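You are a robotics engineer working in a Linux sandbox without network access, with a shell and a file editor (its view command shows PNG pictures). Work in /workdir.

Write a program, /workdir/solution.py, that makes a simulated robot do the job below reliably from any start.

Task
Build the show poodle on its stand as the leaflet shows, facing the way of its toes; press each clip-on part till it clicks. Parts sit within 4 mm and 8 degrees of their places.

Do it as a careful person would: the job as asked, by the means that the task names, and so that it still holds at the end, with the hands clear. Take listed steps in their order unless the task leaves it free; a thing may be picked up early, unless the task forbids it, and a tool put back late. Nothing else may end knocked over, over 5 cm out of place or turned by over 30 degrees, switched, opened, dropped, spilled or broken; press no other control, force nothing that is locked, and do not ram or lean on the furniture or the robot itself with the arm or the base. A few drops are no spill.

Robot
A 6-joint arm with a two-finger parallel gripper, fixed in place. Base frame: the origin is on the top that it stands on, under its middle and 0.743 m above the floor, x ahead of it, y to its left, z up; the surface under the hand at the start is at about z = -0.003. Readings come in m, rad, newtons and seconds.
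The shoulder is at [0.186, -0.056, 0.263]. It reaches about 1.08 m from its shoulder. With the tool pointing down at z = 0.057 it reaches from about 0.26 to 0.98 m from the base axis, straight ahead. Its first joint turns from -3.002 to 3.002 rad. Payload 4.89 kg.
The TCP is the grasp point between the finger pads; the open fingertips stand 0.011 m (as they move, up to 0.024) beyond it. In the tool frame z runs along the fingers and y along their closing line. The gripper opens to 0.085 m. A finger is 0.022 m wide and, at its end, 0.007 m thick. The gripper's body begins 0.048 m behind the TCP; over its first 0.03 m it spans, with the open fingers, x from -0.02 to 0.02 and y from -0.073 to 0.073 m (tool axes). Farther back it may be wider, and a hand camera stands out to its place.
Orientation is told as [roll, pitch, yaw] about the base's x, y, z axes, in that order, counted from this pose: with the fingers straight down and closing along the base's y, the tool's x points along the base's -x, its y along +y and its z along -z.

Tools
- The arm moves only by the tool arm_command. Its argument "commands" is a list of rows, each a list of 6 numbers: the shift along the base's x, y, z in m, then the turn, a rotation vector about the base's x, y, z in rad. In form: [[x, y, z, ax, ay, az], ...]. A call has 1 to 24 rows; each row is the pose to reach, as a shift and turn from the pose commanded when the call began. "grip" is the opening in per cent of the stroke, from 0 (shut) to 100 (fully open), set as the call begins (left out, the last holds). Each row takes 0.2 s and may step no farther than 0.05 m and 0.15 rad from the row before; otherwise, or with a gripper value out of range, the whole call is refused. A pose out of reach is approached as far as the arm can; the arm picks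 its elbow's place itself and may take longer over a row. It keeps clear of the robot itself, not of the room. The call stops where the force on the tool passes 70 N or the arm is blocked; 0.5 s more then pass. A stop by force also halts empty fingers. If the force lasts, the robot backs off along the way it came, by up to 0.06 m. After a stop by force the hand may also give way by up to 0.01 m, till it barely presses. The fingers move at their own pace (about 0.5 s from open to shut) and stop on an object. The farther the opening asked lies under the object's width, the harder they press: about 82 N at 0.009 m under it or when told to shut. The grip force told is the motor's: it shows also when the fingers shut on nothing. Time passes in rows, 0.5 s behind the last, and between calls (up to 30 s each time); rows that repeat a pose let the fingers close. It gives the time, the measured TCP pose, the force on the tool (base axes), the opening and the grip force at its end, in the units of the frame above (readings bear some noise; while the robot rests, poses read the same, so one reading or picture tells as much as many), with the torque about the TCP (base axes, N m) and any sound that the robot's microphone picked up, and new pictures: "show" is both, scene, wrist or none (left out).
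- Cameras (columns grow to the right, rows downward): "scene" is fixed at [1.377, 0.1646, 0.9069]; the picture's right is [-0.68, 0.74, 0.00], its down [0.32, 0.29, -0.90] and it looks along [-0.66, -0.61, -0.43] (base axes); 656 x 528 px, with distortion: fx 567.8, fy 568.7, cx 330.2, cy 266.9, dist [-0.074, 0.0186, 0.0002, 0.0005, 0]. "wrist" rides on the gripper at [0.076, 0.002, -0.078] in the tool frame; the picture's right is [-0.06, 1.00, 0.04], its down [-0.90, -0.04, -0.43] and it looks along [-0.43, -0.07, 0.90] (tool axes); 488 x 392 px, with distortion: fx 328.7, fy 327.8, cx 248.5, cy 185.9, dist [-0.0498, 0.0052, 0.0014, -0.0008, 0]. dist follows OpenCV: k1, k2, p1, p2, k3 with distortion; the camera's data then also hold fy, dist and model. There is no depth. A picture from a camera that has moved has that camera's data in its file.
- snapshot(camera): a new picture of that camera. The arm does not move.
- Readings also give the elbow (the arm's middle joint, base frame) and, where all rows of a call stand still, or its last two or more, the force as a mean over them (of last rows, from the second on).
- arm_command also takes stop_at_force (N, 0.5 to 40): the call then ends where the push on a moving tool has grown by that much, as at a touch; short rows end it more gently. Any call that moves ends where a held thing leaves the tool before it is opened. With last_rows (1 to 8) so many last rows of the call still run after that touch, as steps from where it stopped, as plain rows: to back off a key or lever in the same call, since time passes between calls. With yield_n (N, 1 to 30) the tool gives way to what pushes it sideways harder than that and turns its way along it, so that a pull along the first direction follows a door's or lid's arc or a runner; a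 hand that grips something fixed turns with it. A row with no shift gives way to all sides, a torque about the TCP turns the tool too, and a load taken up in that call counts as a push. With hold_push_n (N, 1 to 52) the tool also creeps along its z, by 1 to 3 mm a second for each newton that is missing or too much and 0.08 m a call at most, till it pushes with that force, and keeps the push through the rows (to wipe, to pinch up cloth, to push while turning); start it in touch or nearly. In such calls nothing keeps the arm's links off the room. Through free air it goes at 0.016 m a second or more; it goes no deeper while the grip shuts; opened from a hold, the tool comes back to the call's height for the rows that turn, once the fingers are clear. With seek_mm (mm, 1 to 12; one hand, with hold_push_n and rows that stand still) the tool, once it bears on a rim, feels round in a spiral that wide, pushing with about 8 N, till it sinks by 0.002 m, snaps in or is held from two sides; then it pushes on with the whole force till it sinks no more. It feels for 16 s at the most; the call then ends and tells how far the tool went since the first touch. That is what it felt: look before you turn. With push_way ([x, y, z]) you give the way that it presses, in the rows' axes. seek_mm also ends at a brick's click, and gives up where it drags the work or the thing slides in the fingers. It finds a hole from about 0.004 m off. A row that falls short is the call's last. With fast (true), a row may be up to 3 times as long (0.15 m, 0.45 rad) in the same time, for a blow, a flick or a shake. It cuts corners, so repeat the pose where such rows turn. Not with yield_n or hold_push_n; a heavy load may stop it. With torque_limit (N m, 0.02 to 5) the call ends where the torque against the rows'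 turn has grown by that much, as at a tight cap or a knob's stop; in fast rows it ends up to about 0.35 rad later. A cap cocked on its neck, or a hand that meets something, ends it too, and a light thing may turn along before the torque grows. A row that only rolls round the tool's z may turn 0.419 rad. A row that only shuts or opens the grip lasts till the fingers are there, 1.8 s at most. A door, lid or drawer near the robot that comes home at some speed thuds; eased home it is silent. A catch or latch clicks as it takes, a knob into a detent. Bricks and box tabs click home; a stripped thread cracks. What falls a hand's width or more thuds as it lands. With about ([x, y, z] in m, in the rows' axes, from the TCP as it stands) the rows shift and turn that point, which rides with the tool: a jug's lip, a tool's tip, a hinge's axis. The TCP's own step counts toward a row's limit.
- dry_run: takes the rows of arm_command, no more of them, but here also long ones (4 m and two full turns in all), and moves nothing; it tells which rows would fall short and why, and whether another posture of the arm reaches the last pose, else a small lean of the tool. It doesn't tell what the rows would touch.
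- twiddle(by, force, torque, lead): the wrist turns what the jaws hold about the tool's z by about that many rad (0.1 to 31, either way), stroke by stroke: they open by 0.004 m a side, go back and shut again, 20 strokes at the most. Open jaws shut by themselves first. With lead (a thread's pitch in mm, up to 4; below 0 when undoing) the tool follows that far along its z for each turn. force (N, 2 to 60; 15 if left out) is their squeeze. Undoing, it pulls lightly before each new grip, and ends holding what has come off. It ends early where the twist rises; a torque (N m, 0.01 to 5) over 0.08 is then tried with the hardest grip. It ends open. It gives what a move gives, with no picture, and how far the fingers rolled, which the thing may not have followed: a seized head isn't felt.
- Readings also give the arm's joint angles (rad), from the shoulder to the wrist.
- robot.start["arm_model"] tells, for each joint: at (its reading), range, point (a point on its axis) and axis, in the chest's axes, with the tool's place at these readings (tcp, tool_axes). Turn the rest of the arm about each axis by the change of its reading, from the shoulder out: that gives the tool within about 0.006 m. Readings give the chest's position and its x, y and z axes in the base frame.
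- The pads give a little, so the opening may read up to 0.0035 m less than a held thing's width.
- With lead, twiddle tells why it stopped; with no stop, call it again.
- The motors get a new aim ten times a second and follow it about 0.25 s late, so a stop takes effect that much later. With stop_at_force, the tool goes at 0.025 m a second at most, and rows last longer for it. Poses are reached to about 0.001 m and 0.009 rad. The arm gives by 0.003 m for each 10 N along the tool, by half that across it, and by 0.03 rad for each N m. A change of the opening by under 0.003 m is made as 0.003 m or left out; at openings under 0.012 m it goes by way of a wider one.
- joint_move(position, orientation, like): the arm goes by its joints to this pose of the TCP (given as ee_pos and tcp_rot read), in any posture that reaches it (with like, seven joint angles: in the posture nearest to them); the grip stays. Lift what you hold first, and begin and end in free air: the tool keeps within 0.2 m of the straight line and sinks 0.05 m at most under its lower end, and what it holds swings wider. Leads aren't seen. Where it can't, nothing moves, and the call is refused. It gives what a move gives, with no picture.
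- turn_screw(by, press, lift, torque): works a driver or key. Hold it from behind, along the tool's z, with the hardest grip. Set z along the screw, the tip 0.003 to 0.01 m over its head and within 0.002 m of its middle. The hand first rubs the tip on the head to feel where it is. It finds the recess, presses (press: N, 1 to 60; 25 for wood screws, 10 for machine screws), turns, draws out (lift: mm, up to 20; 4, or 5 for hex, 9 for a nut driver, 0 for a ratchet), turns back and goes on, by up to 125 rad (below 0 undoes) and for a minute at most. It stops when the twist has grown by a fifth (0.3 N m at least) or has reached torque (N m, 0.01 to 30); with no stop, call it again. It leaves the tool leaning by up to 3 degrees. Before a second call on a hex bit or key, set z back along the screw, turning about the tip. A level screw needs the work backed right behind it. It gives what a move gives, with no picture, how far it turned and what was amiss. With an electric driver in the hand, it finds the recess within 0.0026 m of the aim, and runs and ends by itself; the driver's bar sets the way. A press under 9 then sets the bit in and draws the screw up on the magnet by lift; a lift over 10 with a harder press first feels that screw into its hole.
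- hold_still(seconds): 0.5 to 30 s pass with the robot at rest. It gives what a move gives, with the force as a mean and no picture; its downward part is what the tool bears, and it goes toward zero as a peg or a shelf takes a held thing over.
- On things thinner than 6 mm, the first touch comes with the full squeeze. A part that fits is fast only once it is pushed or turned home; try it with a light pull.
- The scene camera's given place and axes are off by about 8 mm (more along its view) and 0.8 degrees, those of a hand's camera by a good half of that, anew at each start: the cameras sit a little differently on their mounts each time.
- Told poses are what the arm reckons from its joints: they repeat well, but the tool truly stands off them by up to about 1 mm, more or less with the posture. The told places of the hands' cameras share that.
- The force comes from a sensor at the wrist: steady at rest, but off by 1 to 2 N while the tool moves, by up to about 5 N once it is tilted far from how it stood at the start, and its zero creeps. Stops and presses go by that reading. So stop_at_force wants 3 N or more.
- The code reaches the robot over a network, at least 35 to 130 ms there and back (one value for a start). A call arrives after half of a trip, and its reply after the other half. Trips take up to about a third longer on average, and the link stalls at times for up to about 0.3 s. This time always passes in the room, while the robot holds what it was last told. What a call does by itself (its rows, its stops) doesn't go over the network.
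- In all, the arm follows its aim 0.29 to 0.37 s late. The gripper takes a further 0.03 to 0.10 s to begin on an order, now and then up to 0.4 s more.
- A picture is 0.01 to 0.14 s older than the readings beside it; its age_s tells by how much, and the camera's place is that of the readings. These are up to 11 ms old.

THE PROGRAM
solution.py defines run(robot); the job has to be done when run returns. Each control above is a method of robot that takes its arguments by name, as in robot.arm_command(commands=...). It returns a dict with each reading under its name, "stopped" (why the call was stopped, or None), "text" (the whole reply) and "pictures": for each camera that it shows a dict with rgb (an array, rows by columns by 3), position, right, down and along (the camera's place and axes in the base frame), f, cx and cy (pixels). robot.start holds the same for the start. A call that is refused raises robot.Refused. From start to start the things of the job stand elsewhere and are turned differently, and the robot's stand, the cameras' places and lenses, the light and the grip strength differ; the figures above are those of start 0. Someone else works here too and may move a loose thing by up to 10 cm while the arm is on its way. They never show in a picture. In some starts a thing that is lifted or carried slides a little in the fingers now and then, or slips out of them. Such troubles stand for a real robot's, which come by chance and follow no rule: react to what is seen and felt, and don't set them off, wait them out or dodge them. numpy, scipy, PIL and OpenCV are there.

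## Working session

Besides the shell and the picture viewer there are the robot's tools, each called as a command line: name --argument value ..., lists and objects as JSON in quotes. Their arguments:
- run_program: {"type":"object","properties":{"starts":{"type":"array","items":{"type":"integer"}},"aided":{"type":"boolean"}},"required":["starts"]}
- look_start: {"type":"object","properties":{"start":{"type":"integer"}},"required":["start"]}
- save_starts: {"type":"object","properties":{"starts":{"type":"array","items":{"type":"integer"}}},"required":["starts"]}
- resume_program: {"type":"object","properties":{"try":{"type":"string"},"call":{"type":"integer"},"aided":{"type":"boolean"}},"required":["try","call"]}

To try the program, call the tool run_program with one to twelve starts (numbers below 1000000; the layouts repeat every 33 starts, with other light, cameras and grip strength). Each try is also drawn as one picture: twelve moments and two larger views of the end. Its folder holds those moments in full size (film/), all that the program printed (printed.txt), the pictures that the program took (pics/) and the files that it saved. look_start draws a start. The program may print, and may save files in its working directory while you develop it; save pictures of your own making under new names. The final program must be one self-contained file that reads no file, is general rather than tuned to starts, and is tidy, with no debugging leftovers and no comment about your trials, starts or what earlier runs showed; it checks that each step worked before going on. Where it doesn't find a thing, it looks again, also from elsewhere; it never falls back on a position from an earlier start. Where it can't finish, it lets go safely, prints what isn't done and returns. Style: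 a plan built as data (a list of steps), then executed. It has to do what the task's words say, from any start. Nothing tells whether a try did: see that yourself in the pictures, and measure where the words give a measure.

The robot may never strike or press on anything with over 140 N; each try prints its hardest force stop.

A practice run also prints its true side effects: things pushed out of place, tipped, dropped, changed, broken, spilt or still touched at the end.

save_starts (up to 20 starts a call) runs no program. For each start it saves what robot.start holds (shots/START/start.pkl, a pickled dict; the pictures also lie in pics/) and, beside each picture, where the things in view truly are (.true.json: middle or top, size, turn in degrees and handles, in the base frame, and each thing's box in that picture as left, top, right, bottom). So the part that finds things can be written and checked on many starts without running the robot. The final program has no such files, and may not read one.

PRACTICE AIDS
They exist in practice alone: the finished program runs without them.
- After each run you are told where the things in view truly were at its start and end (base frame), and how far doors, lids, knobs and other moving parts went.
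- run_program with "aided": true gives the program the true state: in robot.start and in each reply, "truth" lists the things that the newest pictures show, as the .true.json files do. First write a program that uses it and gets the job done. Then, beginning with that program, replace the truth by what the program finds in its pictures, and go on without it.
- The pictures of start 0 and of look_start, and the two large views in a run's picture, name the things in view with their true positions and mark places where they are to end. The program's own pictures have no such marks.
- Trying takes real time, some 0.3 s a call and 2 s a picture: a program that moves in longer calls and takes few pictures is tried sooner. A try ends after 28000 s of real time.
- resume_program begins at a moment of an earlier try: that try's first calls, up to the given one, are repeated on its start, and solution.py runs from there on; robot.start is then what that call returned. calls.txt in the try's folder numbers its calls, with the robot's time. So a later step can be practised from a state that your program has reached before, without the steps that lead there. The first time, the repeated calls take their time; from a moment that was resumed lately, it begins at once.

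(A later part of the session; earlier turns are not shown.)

```bash
cd /workdir && grep -v "^  #" $(ls -dt runs/0* | head -1)/trace.txt | cut -c1-150 | head -70
```

```text
STEP 8 body call 593 t 0 cpu 0
 measure body [ 557.3 -149.9   15.7] moved [0.2 0.2 0.4] tilt 103 err [0.3 1.1 0.7] truetilt 103 like 0.71 views 3
 grasp w41.3 o58.6 m-14.9 tilt17 slant114 2
  gap 42.1/97 True
 load d [-0.1  0.4  0.6] base d [ 0.8  1.3 -1.2] rot [ 2.1 -0.3  1. ] slant 115.8 agree 0.51 err [ 0.2  0.4 -0.1] truetilt 103
 fit
 set_down
 load d [-0.2  0.2  0.1] base d [-0.2  0.4 -0.2] rot [ 0.4 -0.   0. ] slant 116.2 agree 0.50 err [-0.5 -0.9  0.4] truetilt 50
 let_go
 measure body [379.5 244.7  17.5] moved [  4.2 -31.2 -41.4] tilt 99 err [-1.5 -0.3  0.5] truetilt 99 like 0.77 views 3
 grasp w40.1 o57.3 m-8.5 tilt23 slant77 2
  gap 39.3/84 True
 load d [-0.3  0.   1.9] base d [ 0.  -0.3  0.3] rot [ 1.8 -0.3  0.4] slant 78.1 agree 0.54 err [-2.4 -0.3 -1.8] truetilt 99
 fit
 set_down
 load d [ 0.   0.2 -1.1] base d [-0.3  0.5  0.5] rot [-1.7 -0.2 -0.3] slant 76.4 agree 0.63 err [-0.5 -1.8 -0.3] truetilt 23
 let_go
 measure body [349.3 284.3  49.5] moved [-25.8   9.2  -5.1] tilt 0 err [-0.7 -0.7  0.5] truetilt 0 like 0.80 views 2
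 grasp w48.4 o64.7 m7.8 tilt0 slant0 0
  gap 48.1/91 True
 load d [-0.3  0.2  0.1] base d [-1.4  0.2  0.1] rot [-0.1 -1.2  0. ] slant 1.2 agree 0.68 err [ 0.  -0.5  0.6] truetilt 0
 fit
 load d [-0.   0.6 -0.2] base d [-0.1  0.1 -0.2] rot [ 0.6 -0.1 -0.1] slant 1.3 agree 0.65 err [0.5 0.  0.2] truetilt 1
 model d [0. 0. 0.] yaw 0.00 agree 0.28 False err [-0.3 -0.4  2.3] truetilt 0
 load d [-0.1 -0.3  0.3] base d [-0.2 -0.3  0.3] rot [-0.1 -0.1  0. ] slant 1.4 agree 0.67 err [0.3 0.5 0.2] truetilt 1
 model d [0. 0. 0.] yaw 0.00 agree 0.26 False err [-0.7 -0.5  2.3] truetilt 0
 home [631.4 -55.7 155.9]
 load d [ 0.1 -0.2 -0.1] base d [-0.  -0.3 -0.1] rot [ 0.1 -0.2  0. ] slant 1.6 agree 0.68 err [-0.2  0.4 -0.1] truetilt 1
 model d [0. 0. 0.] yaw 0.00 agree 0.28 False err [-0.7 -0.5  2.3] truetilt 0
 home [631.5 -55.9 155.8]
 thread
 let_go
 model d [-0.3  0.1 -0. ] yaw -0.07 agree 0.76 True err [-0.9 -0.4  2.3] truetilt 0
 seated body d [-0.2  0.3  0.3] rot [-0.2  0.1  0.1] err [-0.4  0.6  0.5] truetilt 0 
STEP 18 inspect call 713
   f stand [0. 0. 0.] tilt 0.0 err [-0.9 -0.4  2.3] truetilt 0
   f ankle cuff [-55.   18.   32.5] tilt 0.0 err [-0.3  0.3 -0.1] truetilt 0
   f ankle cuff [-55.  -18.   32.5] tilt 0.0 err [-0.8  0.2 -0.1] truetilt 0
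   f ankle cuff [55.  18.  32.5] tilt 0.0 err [-1.   0.1 -0. ] truetilt 0
   f ankle cuff [ 55.  -18.   32.5] tilt 0.0 err [-1.6 -0.  -0. ] truetilt 0
   f hind leg [-55.   18.   60.5] tilt 0.0 err [-1.3  0.3 -0.2] truetilt 0
   f hind leg [-55.  -18.   60.5] tilt 0.0 err [-0.8  0.2 -0.2] truetilt 0
   f foreleg [55.  18.  60.5] tilt 0.0 err [-1.   0.1 -0.1] truetilt 0
   f foreleg [ 55.  -18.   60.5] tilt 0.0 err [-0.5 -0.  -0.1] truetilt 0
   f body [ -0.2  -0.4 122.9] tilt 0.0 err [-0.5  0.3  0.5] truetilt 0
END call 714 t 1198 cpu 35
```

```bash
cd /workdir && ls && wc -l src/*.py && cat dev/build.sh && cat dev/digest.sh && ls runs 2>/dev/null | tail -5
```

```text
dev
pics
runs
shots
solution.py
src
start0
   100 src/00_head.py
    46 src/10_solids.py
   164 src/15_parts.py
   230 src/20_vision.py
    63 src/30_mats.py
   226 src/32_find.py
    78 src/40_kin.py
    46 src/42_hand.py
   123 src/44_room.py
   244 src/46_arm.py
   240 src/50_survey.py
   546 src/60_build.py
  2106 total
#!/bin/bash
# usage: build.sh final | build.sh [LAST] [RUN STEP]
cd /workdir
if [ "$1" = final ]; then cat src/*.py > solution.py; exit; fi
R=None; [ -n "$2" ] && R="('$2',$3)" && python3 -c "import pickle;print('resume call',pickle.load(open('runs/$2/state$3.pkl','rb'))['n'])"
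(cat src/*.py; echo; echo "LAST=${1:-18}; RESUME=$R"; echo 'HOOKS=r"""'; cat dev/hooks.py $EXTRA; echo '"""'; cat dev/debug.py) > solution.py
python3 -c "import solution"
#!/bin/bash
# usage: digest.sh RUNPREFIX
for d in $(ls -d /workdir/runs/$1_start* | sort -V); do
python3 - $d <<'P'
import sys,re
T=open(sys.argv[1]+'/trace.txt').read().split('\n'); k='s'; ev=[]; F=0
for l in T:
    if l.startswith('STEP'): k=l.split()[1]
    m=re.search(r' F \[(.*?)\]',l)
    if m: F=max(F,sum(float(x)**2 for x in m[1].split(','))**.5)
    if 'leant' in l: ev.append(f'{k}:LEANT '+l.split()[0]+l[l.index("{'the") if "{'the" in l else -60:][:60])
    for w in ('TROUBLE','SEARCH','OVERSH',' shove',' press_on',' straighten','GONE','NOT SEEN','Traceback'):
        if w in l: ev.append(f'{k}:'+l.strip().replace('TROUBLE ','')[:48])
print(sys.argv[1].split('/')[-1],'Fmax %.0f'%F,T[-2][4:],'|','; '.join(ev)[:900])
P
done
031_start7
033_start30
034_start30
x1
x30
```

```bash
cd /workdir && cat src/60_build.py | head -420
```

```text
# ----------------------------------------------------------------------------------- building

# A step puts a part on `seat` (mm, in the frame of the part `carrier`). It meets its pin `entry` mm
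# above the seat, and is clear of everything `clear` mm above it.
Step = namedtuple("Step", "kind carrier seat entry clear")

PLAN = [
    *[Step(CUFF, STAND, (x, y, 32.5), 49.5, 49.5) for x, y in FEET],
    *[Step(HIND_LEG, STAND, (x, y, 60.5), 21.5, 21.5) for x, y in FEET[:2]],
    *[Step(FORELEG, STAND, (x, y, 60.5), 21.5, 21.5) for x, y in FEET[2:]],
    Step(BODY, STAND, (0, 0, 122.5), 12.5, 12.5),
    Step(NECK, BODY, (58, 0, 57.5), 58, 58),
    Step(MANE, BODY, (58, 0, 57.5), 42, 58),
    Step(COLLAR, BODY, (58, 0, 79.5), 20, 36),
    Step(HEAD, BODY, (58, 0, 99.5), 16, 16),
    *[Step(EAR, HEAD, (0, y, 2.6), 18, 40) for y in (36, -36)],
    Step(TOPKNOT, HEAD, (0, 0, 39.8), 12.2, 12.2),
    Step(TAIL, BODY, (-68, 0, 57.5), 13, 13),
    Step(POMPOM, TAIL, (0, 0, 36), 11, 11),
]
CARRIERS = {step.carrier for step in PLAN}

# stages: how often the part must be put down before it can be fitted; swivel: how the shutting fingers move it.
Grasp = namedtuple("Grasp", "merit tool width opening stages swivel")
MAX_SLANT = np.radians(33)  # between the fingers and a part's axis, for fitting it
CLIP_FORCE, SEAT_FORCE = 61.0, 7.0
MAX_SLIP = 4.5 * MM  # a part that has slid farther in the fingers is put down and taken anew


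def jaw_frames(thing):
    """Tool axes for taking the thing, each with the point to take it at and a handicap."""
    kind, axis = thing.kind, thing.axis
    point = thing.world(kind.grip * EZ)
    if kind.jaws and axis[2] > 0.8:
        lines = [(thing.pose.R @ turn(roll * EX) @ heading(np.radians(jaw)), point, 6 * abs(roll))
                 for jaw in kind.jaws for roll in (0, 0.25, -0.25, 0.5, -0.5)]
    elif kind.jaws:
        ahead = thing.pose.R[:, 0]
        lines = [np.cos(roll) * heading(bearing(ahead) + angle) + np.sin(roll) * EZ
                 for angle in np.arange(24) * np.pi / 12 for roll in (0, 0.2, -0.2, 0.4, -0.4, 0.55, -0.55, 0.7, -0.7)]
        lines = [(line, point, abs(line[2])) for line in lines if abs(line @ ahead) < np.cos(np.radians(kind.jaws[0] - 6))]
    elif abs(axis[2]) > 0.8:
        lines = [(line, point + kind.aside * np.cross(line, axis), 0)
                 for line in (thing.pose.R @ heading(angle) for angle in np.arange(24) * np.pi / 12)]
    else:
        level = unit(np.cross(axis, EZ))
        lines = [(side * turn(roll * axis) @ level, point + offset * MM * axis, 5 * abs(roll) + 0.7 * abs(offset) ** 0.5)
                 for side in (1, -1) for roll in (0, 0.2, -0.2, 0.4, -0.4)
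                 for offset in (0, 6, -6, -26, -38) if offset * MM > -0.9 * kind.grip]
        lines += [(side * axis, thing.centre + offset * MM * level, 2 + 0.3 * abs(offset))
                  for side in (1, -1) for offset in (0, 3.5, -3.5, 7, -7)]
    for line, place, handicap in lines:
        down = -axis if axis[2] > 0.8 else unit(line * line[2] - EZ)
        for pitch in np.radians([0, 12, -12, 20, -20, 25, -25, 31, -31, 38, -38, 46, -46, 53, -53, 61, -61]):
            z = turn(pitch * line) @ unit(down - line * (down @ line))
            yield np.c_[np.cross(line, z), line, z], place, handicap


def grasps(lying, arm, yaw=0.0):
    """Ways to take a thing, the best first: with room round the fingers, and fit to set it upright.

    With `yaw`, the fingers come askew; unless the thing is soft, they turn it by that much as they shut.
    """
    kind, obstacles, found = lying.kind, arm.room.obstacles(lying), []
    pivot = lying.world(kind.grip * EZ)
    askew = Pose(pivot, turn(yaw * EZ)) @ Pose(-pivot)
    swivel = Pose() if kind.soft else askew
    thing, faced = lying.at(swivel @ lying.pose), lying.at(askew @ lying.pose)
    cloud, before = thing.cloud, lying.cloud
    if yaw and not kind.soft and thing.contains(obstacles.points, -MM).any():
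        return []
    for R, point, handicap in jaw_frames(faced):
        if yaw and abs(R[:, 1] @ faced.axis) > 0.5:
            continue
        slant, local = angle_between(R[:, 2], -thing.axis), (cloud - point) @ R
        handicap += (8 * abs(yaw) + 1.5 * angle_between(R[:, 2], -EZ) ** 2 + 3 * min(slant, MAX_SLANT)
                     + 1.5 * min(slant, 1.4) ** 2 + 10 * max(slant - (1.2 if kind.rights_itself else 2), 0))
        for depth in MM * np.array([9, 6, 3.5, 1.5]):
            low, high = pinched(local, depth)
            width = min(high - low, STROKE)
            tool = Pose(point + R[:, 2] * (depth - tip_reach(width)), R)
            effort = arm.effort(tool)
            if effort == np.inf:
                break
            lift = max(1.2 * MM - obstacles.above(tool, width, obstacles.floor)[0], 0) / max(-R[2, 2], 0.1)
            if lift > 3 * MM or width > STROKE - 0.005 or (kind.jaws and abs(low + high) > 3 * MM):
                continue
            tool, depth = backed_off(tool, lift), depth - lift
            pads, rest = obstacles.above(thing.pose.inverse() @ tool, width + 0.01, lambda points: 0)
            can_stand = pads > 0.5 * MM and rest > 4 * MM
            stages = 0 if slant < MAX_SLANT and can_stand else 1 if can_stand else 2
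            merit = -handicap - 5 * stages - 0.1 * (9 - depth / MM) - 0.4 * max(3.5 - depth / MM, 0) - 0.15 * effort
            found.append(Grasp(merit, tool, width, None, stages, swivel))
    rated = []
    for grasp in sorted(found, key=lambda grasp: -grasp.merit):
        if len(rated) > 40 and grasp.merit + 8 < max(other.merit for other in rated) - 3:
            break
        shut = obstacles.to_hand(grasp.tool, grasp.width)
        if shut < -4 * MM:
            continue
        back = backed_off(grasp.tool, 0.03)
        span = 2 * np.abs(pinched(grasp.tool.inverse()(before), tip_reach(grasp.width))).max()
        spare, opening = max((min(arm.clearance(grasp.tool, gap, obstacles), arm.clearance(back, gap, obstacles),
                                  obstacles.to_points(grasp.tool, gap, before), shut, 4 * MM), gap)
                             for gap in np.minimum(span + MM * np.array([16, 10, 6]), STROKE))
        if spare > -4 * MM:
            rated.append(grasp._replace(opening=opening, merit=grasp.merit + 2 * spare / MM + 4 * min(spare / MM, 0)))
    return sorted(rated, key=lambda grasp: -grasp.merit)


def shoves(thing, arm):
    """Ways to push a hemmed-in thing into the open with the shut fingers: (first tool pose, shift)."""
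    obstacles, cloud = arm.room.obstacles(thing), thing.cloud
    leans = [np.zeros(3)] + [lean * heading(angle) for lean in (0.3, 0.6, 0.9) for angle in np.arange(8) * np.pi / 4]
    for least, shift in itertools.product((0, -2 * MM), arm.room.escapes(thing)):
        way = unit(shift)
        behind = np.r_[thing.centre[:2], cloud[:, 2].min()] + way * (((cloud - thing.centre) @ way).min() - 0.015)
        places = [behind + aside * MM * np.cross(EZ, way) + share * np.ptp(cloud[:, 2]) * EZ
                  for aside in (0, 7, -7) for share in (0.3, 0.65)]
        for place, lean, yaw in itertools.product(places, leans, bearing(way) + np.arange(4) * np.pi / 2):
            tool = backed_off(Pose(place, turn(lean) @ turn(yaw * EZ) @ TOOL_DOWN), tip_reach(0))
            if all(arm.clearance(tool.shifted(share * shift), 0, obstacles) > least for share in (0, 0.6, 1.1)):
                yield tool, shift + 0.005 * way
                break


def backed_off(tool, distance):
    return tool.shifted(-distance * tool.R[:, 2])


def skew(thing, pose):
    """The angle by which a part is off a pose; a round part may be turned any way about its axis."""
    return length(rotvec_of(thing.pose.R @ pose.R.T)) if thing.kind.jaws else angle_between(thing.axis, pose.R[:, 2])


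class Builder:
    """Carries out the steps."""

    def __init__(self, robot):
        self.room = Room()
        self.arm = Arm(robot, self.room)
        self.lookout = Lookout(self.arm, self.room)
        self.failed_grasps, self.unclicked = [], []

    def overshadowed(self, steps):
        """A loose part that would be hard to take once the model has grown beside it, or None."""
        room, stand = self.room, self.room.built[0]

        def merit(thing):
            return next((grasp.merit for grasp in self.best_grasps(thing)), -np.inf)

        late = [step.kind for step in steps if step.carrier is not STAND]
        near = [thing for thing in room.loose if thing.kind in late and length(thing.centre - stand.centre) < 0.22]
        for step in steps:
            room.built.append(Thing(step.kind, room.seat(step), room.scale))
        merits = [merit(thing) for thing in near]
        room.built = [stand]
        return next((thing for thing, later in zip(near, merits) if later < -10 and merit(thing) > later + 3), None)

    def make_room(self, steps):
        """Puts such parts aside while they can still be taken."""
        for _ in range(8):
            try:
                if self.arm.load:
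                    self.set_down()
                self.lookout.find_missing()
                thing = self.overshadowed(steps)
                if thing is None:
                    return
                views = self.lookout.measure(thing)
                if views:
                    self.pick(thing, views)
            except Dropped as dropped:
                self.room.missing.append(dropped.thing)
            except Trouble:
                continue

    def carry_out(self, step):
        """Takes a part, stands it up if need be, fits it and checks it; tries again where that goes wrong."""
        arm, reason = self.arm, "it could not be brought to its place"
        for _ in range(15):
            clicks = arm.clicks
            try:
                try:
                    if arm.load:
                        self.set_down()
                    self.pick(*self.choose(step.kind), step)
                    thing = self.fit(step)
                except Dropped as dropped:
                    reason, thing = dropped, dropped.thing
                    arm.grip(arm.gap + 0.03)
                    arm.follow([backed_off(arm.pose, 0.05)], 0.01)
                if thing and self.confirm(step, thing, clicks):
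                    return
            except Trouble as trouble:
                reason = trouble
        raise Trouble(f"{step.kind.name}: {reason}")

    def choose(self, kind):
        """A loose part of this kind, freshly measured, with its pictures."""
        for _ in range(6):
            self.lookout.find_missing()
            parts = [thing for thing in self.room.loose if thing.kind is kind] or self.lookout.find_any(kind)
            if not parts:
                break
            thing = min(parts, key=self.awkwardness)
            views = self.lookout.measure(thing)
            if views:
                return thing, views
        raise Lost(f"no {kind.name} was found")

    def awkwardness(self, thing):
        space = self.room.obstacles(thing).tree.query(thing.cloud)[0].min()
        return length(thing.centre) - 10 * min(space, 0.03) - (thing.axis[2] > 0.9) - 10 * thing.centre[2]

    def best_grasps(self, thing, step=None):
        """The grasps in order of merit; those that failed before, or do not suit the step, drop back."""
        options, yaws = [], [0]
        if abs(thing.axis[2]) < 0.3 and not thing.kind.jaws:
            yaws += [side * yaw for yaw in np.arange(0.25, 1.3 if thing.kind.soft else 0.8, 0.25) for side in (1, -1)]
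        for yaw in yaws:
            if all(grasp.merit < -9 - 8 * abs(yaw) for grasp in options):
                options += [grasp._replace(merit=grasp.merit - 10 * sum(
                    length(tool.p - grasp.tool.p) < 5 * MM and np.abs(np.diag(tool.R.T @ grasp.tool.R)).min() > 0.96
                    for tool in self.failed_grasps)) for grasp in grasps(thing, self.arm, yaw)[:150]]
        while options:
            options.sort(key=lambda grasp: grasp.merit)
            grasp = options.pop()
            load = thing.at(grasp.tool.inverse() @ thing.pose)
            if step and not grasp.stages and not self.seatings(step, load, grasp.width, 12):
                options.append(grasp._replace(merit=grasp.merit - 5, stages=1))
            else:
                yield grasp

    def shove(self, thing):
        """Pushes a hemmed-in part into the open; tells whether there was a way to."""
        arm = self.arm
        for tool, shift in itertools.islice(shoves(thing, arm), 10):
            if arm.travel(backed_off(tool, 0.035), 0):
                reached = arm.feel_to(tool, 0.004, 4)
                if reached:
                    arm.follow([tool.shifted(shift)], 0.004, stop_at_force=3)
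                arm.shift(-0.04 * tool.R[:, 2])
                if reached:
                    self.failed_grasps.clear()
                    self.room.lose(thing)
                    return True
        return False

    def pick(self, thing, views, step=None):
        arm = self.arm
        if sum(length(tool.p - thing.centre) < 0.05 for tool in self.failed_grasps) > 2 and self.shove(thing):
            raise Trouble("it lay too close to something")
        for grasp in itertools.islice(self.best_grasps(thing, step), 60):
            rise = max(-grasp.tool.inverse()(thing.cloud)[:, 2].min() + tip_reach(grasp.opening), 0)
            ready = backed_off(grasp.tool, min(rise, 0.045) + 0.012)
            if arm.travel(ready, grasp.opening):
                break
        else:
            self.shove(thing)
            raise Trouble("there is no way to take it")
        view, seen, others = arm.picture(), thing.at(thing.pose), self.room.besides(thing)
        adjust([seen], views + [view], ties(2 * MM, 0.03), others, (4, 2.5, 2))
        if agreement(seen, [view], others) < 0.45:
            raise Trouble("it has moved")
        goal = grasp.tool.shifted(seen.centre - thing.centre)
        thing.pose = seen.pose
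        if not self.close_on(thing, grasp, goal):
            self.failed_grasps.append(goal)
            arm.grip(grasp.opening)
            arm.follow([ready], 0.01)
            raise Trouble("the fingers did not get hold of it")
        self.failed_grasps.clear()
        self.room.loose.remove(thing)
        arm.load = thing.at(arm.pose.inverse() @ grasp.swivel @ thing.pose)
        arm.load.nudge(-EY * np.mean(pinched(arm.load.cloud, tip_reach(arm.gap))))
        arm.follow([arm.pose.shifted(0.016 * EZ)], 0.006)
        arm.follow(arm.linkage.sweep(arm.joints, arm.raised(arm.pose, arm.pose.p[2] + 0.02)), 0.015)
        self.check_load()

    def check_load(self, rise=0.0):
        """Measures the held part and gives the picture; if it has slid, the hand rises and the try is given up."""
        view = self.arm.picture()
        if self.lookout.measure_load(view) > MAX_SLIP:
            self.arm.shift(rise * EZ)
            raise Trouble("it slid in the fingers")
        return view

    def close_on(self, thing, grasp, goal):
        """Brings the open fingers round the part and shuts them; tells whether they hold it."""
        arm = self.arm
        if not (arm.feel_to(goal, 0.004, 6) and arm.settle(goal, 0.8 * MM)):
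            return False
        arm.grip(grasp.width - 0.011)
        if thing.kind.soft and arm.reading["grasp_force"] < 9:
            arm.grip(grasp.width - 0.0145)
        return -4 < (grasp.width - arm.gap) / MM < (14 if thing.kind.soft else 6) and arm.reading["grasp_force"] > 5

    def let_go(self, opening):
        """Opens the fingers and draws the hand back from the part; gives the part."""
        arm = self.arm
        thing, arm.load = arm.load.at(arm.held.pose), None
        arm.grip(opening)
        arm.follow([backed_off(arm.pose, 0.048)], 0.01)
        return thing

    def placings(self, load, gap, poses, rise):
        """Those of a held part's poses that leave room for the hand: (pose, opening), the best first."""
        arm, obstacles, rated = self.arm, self.room.obstacles(), []
        opening = min(max(gap, np.ptp(pinched(load.cloud, tip_reach(gap)))) + 0.01, STROKE)
        for pose in poses:
            tool = pose @ load.pose.inverse()
            effort = max(arm.effort(tool), arm.effort(tool.shifted(rise * EZ)), arm.effort(backed_off(tool, 0.05)))
            spare = min(obstacles.to_hand(tool, gap), 8 * MM) if effort < np.inf else 0
            for at in (tool, tool.shifted(rise * EZ), backed_off(tool, 0.025), backed_off(tool, 0.05)):
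                if spare > 0:
                    spare = min(spare, arm.clearance(at, opening, obstacles))
            if spare > 0:
                rated.append((spare / MM - 0.4 * effort, pose, opening))
        return [entry[1:] for entry in best_first(rated)]

    def seatings(self, step, load, gap, turns):
        yaws = [0] if step.kind.jaws else np.arange(turns) * 2 * np.pi / turns
        seat = self.room.seat(step) @ Pose(R=np.eye(3) if step.kind.jaws else turn(-EZ * bearing(load.pose.R[1])))
        return self.placings(load, gap, [seat @ Pose(R=turn(yaw * EZ)) for yaw in yaws], step.clear * MM * load.scale + 0.015)

    def resting_poses(self, lean, drop):
        """Free places for the held part with its axis at this lean, `drop` over the ground: (pose, opening)."""
        arm, load = self.arm, self.arm.load
        aslant = abs(float(load.axis[1]))
        for level in [np.cross(load.axis, EY)] * (aslant < 0.97) + [EZ - load.axis[2] * load.axis] * (aslant > 0.2):
            up = np.cos(lean) * load.axis - np.sin(lean) * unit(level) * np.copysign(1, level[2])
            rest = load.at(Pose(R=swing(up, EZ) @ load.pose.R))
            rest.nudge(-np.r_[rest.centre[:2], rest.cloud[:, 2].min() - drop])
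            spots = self.room.free_places(rest, arm.pose.p, arm.linkage.base)
            best = (self.placings(load, arm.gap, poses, 0.025)[:8 if lean or load.kind.jaws else 3] for poses in spots)
            yield from itertools.islice(itertools.chain.from_iterable(best), 10)

    def resting_places(self):
        """Where to put the held part down: as upright as the grasp allows, and where it can be taken well again."""
        load, kind = self.arm.load, self.arm.load.kind
        leans = (0, 15, 25, 32, 37, 44, 52, 65, 75, 85, 100, 120, 150, 180) if kind.rights_itself else kind.leans
        for drop in (0, 0.004, 0.012):
            awkward = []
            for lean in np.radians(leans):
                for pose, opening in self.resting_poses(lean, drop):
                    rolls_on = kind.tumbles and lean > 0
                    if rolls_on or any(grasp.stages <= (lean > 0) for grasp in grasps(load.at(pose), self.arm)[:1]):
                        yield pose, opening
                    else:
                        awkward.append((pose, opening))
            yield from awkward

    def set_down(self):
        """Puts the held part on a free spot."""
        arm = self.arm
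        for pose, opening in itertools.islice(self.resting_places(), 15):
            above = pose.shifted(0.025 * EZ) @ arm.load.pose.inverse()
            if arm.travel(above):
                slip = self.lookout.measure_load(arm.picture())
                if MAX_SLIP < slip < np.inf:
                    raise Trouble("it slid in the fingers")
                tool = self.tool_for(pose) if pose.R[2, 2] > 0.99 else pose @ arm.load.pose.inverse()
                if arm.feel_to(tool.shifted(4 * MM * EZ), 0.004, 5) or slip == np.inf:
                    arm.follow([tool.shifted(-1.5 * MM * EZ)], 0.001, stop_at_force=3)
                    self.room.loose.append(self.let_go(opening))
                    return
                arm.follow([above], 0.01)
        raise Trouble("there is no place to put it down")

    def tool_for(self, seat):
        """The tool pose that brings the held part to the seat; a round part keeps its turn."""
        held = self.arm.held
        R = seat.R if held.kind.jaws else swing(held.axis, seat.R[:, 2]) @ held.pose.R
        return Pose(seat.p, R) @ self.arm.load.pose.inverse()

    def fit(self, step):
        """Sets the held part on its pin, pushes it home and gives it; None if this grasp does not allow that."""
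        arm, clear = self.arm, step.clear * MM * self.room.scale + 0.015
        opening = self.hover(step, clear) if angle_between(arm.load.axis, -EZ) < MAX_SLANT + 0.1 else None
        if opening is None:
            return None
        for _ in range(3):
            home = self.align(step)
            idle = arm.force
            if self.thread(step, home, idle):
                arm.push(idle, CLIP_FORCE if step.kind.clips else SEAT_FORCE, home.p[2] - 0.007)
                arm.ease(idle)
                return self.let_go(opening)
            arm.follow([arm.pose.shifted((home.p[2] + clear - arm.pose.p[2]) * EZ)], 0.005)
            self.sight()
        raise Trouble("it would not go onto its pin")

    def hover(self, step, height):
        """Brings the held part to this height over its seat; gives the opening to let go with, or None."""
        arm = self.arm
        for looked in (False, True):
            opening = next((opening for pose, opening in self.seatings(step, arm.load, arm.gap, 36)[:8]
                            if arm.travel(pose.shifted(height * EZ) @ arm.load.pose.inverse())), None)
            if opening is None or self.sight() or looked:
                break
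            arm.shift(0.04 * EZ)
            self.lookout.find_model()
        return opening

    def sight(self):
        """Measures the held part and the model in one picture; False if the model is hidden or has been moved."""
        view = self.check_load(0.04)
        return self.lookout.measure_model([view], [self.arm.held])

    def align(self, step):
        """Brings the held part's bore just over its pin, by sight; gives the tool's pose for the seated part."""
        arm, entry = self.arm, step.entry * MM * self.room.scale
        arm.settle(self.tool_for(self.room.seat(step)).shifted((entry + 0.005) * EZ), 0.5 * MM)
        self.sight()
        home = self.tool_for(self.room.seat(step))
        arm.settle(home.shifted((entry + 0.003) * EZ), 0.5 * MM)
        return home

    def thread(self, step, home, idle):
```

```bash
cd /workdir && sed -n 420,560p src/60_build.py
```

```text
    def thread(self, step, home, idle):
        """Slides the held part down its pin, feeling for the bore if need be; tells whether it is on the pin."""
        arm, entry = self.arm, step.entry * MM * self.room.scale
        if not arm.feel_to(home.shifted((entry - 0.006) * EZ), 0.0015, 6) and arm.pose.p[2] - home.p[2] > entry - 0.0035:
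            arm.rest(4, hold_push_n=8, seek_mm=4, push_way=[0, 0, -1])
        for tries_left in (2, 1, 0):
            arm.ease(idle)
            above = arm.pose.p[2] - home.p[2]
            if above < 0.007:
                return True
            if tries_left:
                arm.follow([arm.pose.shifted((0.002 - above) * EZ)], 0.003, stop_at_force=12)
        self.check_load(entry + 0.03)
        return above < entry - 0.003

    def confirm(self, step, thing, clicks):
        """Looks whether the part that left the hand sits in its place, and presses it if it has not clicked."""
        room = self.room
        room.loose.append(thing)
        for presses_left in (2, 1, 0):
            if length((thing.pose.p - room.seat(step).p)[:2]) > 0.015 or not self.lookout.measure_seated(thing, step):
                room.lose(thing)
                return False
            seat = room.seat(step)
            off = thing.pose.p - seat.p
            if self.arm.clicks > clicks if step.kind.clips else length(off) < 0.003 and skew(thing, seat) < 0.1:
                break
            if not step.kind.clips or length(off[:2]) > 0.004 or angle_between(thing.axis, EZ) > 0.15:
                return False
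            if presses_left:
                self.press_on(thing)
        else:
            self.unclicked.append(step.kind.name)
        yaw = bearing(thing.pose.R[:, 0]) if step.kind.jaws else 0
        thing.pose = Pose(thing.pose.p, turn(yaw * EZ)) if step.kind in CARRIERS else seat
        room.loose.remove(thing)
        room.built.append(thing)
        return True

    def come_down(self, place, yaws, gap, obstacles):
        """Lowers the open fingers round a place of the model, tips level with it; gives the idle force, or None."""
        arm = self.arm
        tools = [place @ Pose(tip_reach(0) * EZ, turn(yaw * EZ) @ TOOL_DOWN) for yaw in yaws]
        rated = [(min(arm.clearance(tool, gap, obstacles), 0.01), tool) for tool in tools]
        for _, tool in best_first((spare - MM * arm.effort(tool), tool) for spare, tool in rated if spare > -MM):
            if arm.travel(tool.shifted(0.05 * EZ), gap):
                idle = arm.force
                arm.settle(tool.shifted(0.03 * EZ), 0.5 * MM)
                if arm.feel_to(tool, 0.004, 6):
                    return idle
                arm.shift(0.04 * EZ)
        return None

    def press_on(self, thing):
        """Presses on a seated part with the fingertips, shut round any pin on its top; tells whether it clicked."""
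        arm, clicks = self.arm, self.arm.clicks
        top = Pose(thing.world((thing.pieces[0].points[:, 2].max() + 3 * MM) * EZ))
        idle = self.come_down(top, np.arange(16) * np.pi / 8, 0.016, self.room.obstacles(thing))
        if idle is not None:
            arm.grip(0)
            arm.push(idle, CLIP_FORCE, arm.pose.p[2] - 0.012)
            arm.ease(idle)
            arm.grip(0.016)
            arm.shift(0.04 * EZ)
        return arm.clicks > clicks

    def straighten_head(self):
        """Turns the head the way of the toes, by closing the fingers on its muzzle where that belongs."""
        arm, room = self.arm, self.room
        head = room.head[0]
        muzzle = Pose(head.pose.p, room.built[0].pose.R) @ Pose(np.array([46, 0, 10]) * MM * room.scale)
        width = 0.022 * room.scale
        gap = min(width + 0.016 + 2.6 * abs(head.local(muzzle.p)[1]), STROKE)
        if self.come_down(muzzle, (0, np.pi), gap, room.obstacles()) is not None:
            arm.grip(width - 0.005)
            arm.grip(width + 0.016)
            arm.shift(0.06 * EZ)

    def inspect(self):
        """Looks the finished model over and straightens its head; gives what is still amiss."""
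        room = self.room
        stand = room.built[0]
        for tries_left in (2, 1, 0):
            views = self.arm.look(stand.world(0.16 * EZ), 0.3, 4, (0.6, 0.9, 1.15), subject=stand)
            if not self.lookout.measure_model(views):
                self.lookout.find_model()
            elif tries_left and angle_between(room.head[0].pose.R[:, 0], stand.pose.R[:, 0]) > np.radians(4):
                self.straighten_head()
            else:
                break
        places, amiss = {STAND: stand}, [f"the {name} did not click" for name in self.unclicked]
        for step, thing in zip(PLAN, room.built[1:]):
            place = places[step.kind] = thing.at(Pose(places[step.carrier].world(np.array(step.seat) * MM), stand.pose.R))
            if step.kind in (NECK, COLLAR):  # these lie hidden under the head
                continue
            adjust([thing], views, ties(2 * MM, 0.02), room.built)
            gain = agreement(thing, views, room.built) - agreement(place, views, room.besides(thing))
            if gain > 0.2 and (length(thing.centre - place.centre) > 4 * MM or skew(thing, place.pose) > np.radians(8)):
                amiss.append(f"the {step.kind.name} is out of place")
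        return amiss

    def withdraw(self):
        """Puts down what the hand holds and takes the hand clear of the bench."""
        arm = self.arm
        with suppress(Trouble):
            if arm.load:
                self.set_down()
        with suppress(Trouble):
            if arm.load:
                arm.follow([arm.pose.shifted(-arm.pose.p[2] * EZ)], 0.005, stop_at_force=5)
                self.let_go(arm.gap + 0.02)
            arm.rise(Lookout.HEIGHT + 0.08)


def run(robot):
    builder, steps = Builder(robot), list(PLAN)
    try:
        builder.lookout.survey([step.kind for step in steps])
        builder.make_room(steps)
        while steps:
            builder.carry_out(steps[0])
            steps.pop(0)
        amiss = builder.inspect()
    except (Trouble, Lost) as trouble:
        amiss = [str(trouble), "still to be fitted: " + (", ".join(step.kind.name for step in steps) or "nothing")]
    builder.withdraw()
    print("Not done: " + "; ".join(amiss) if amiss else "The poodle is built, and every clip-on part has clicked.")
```

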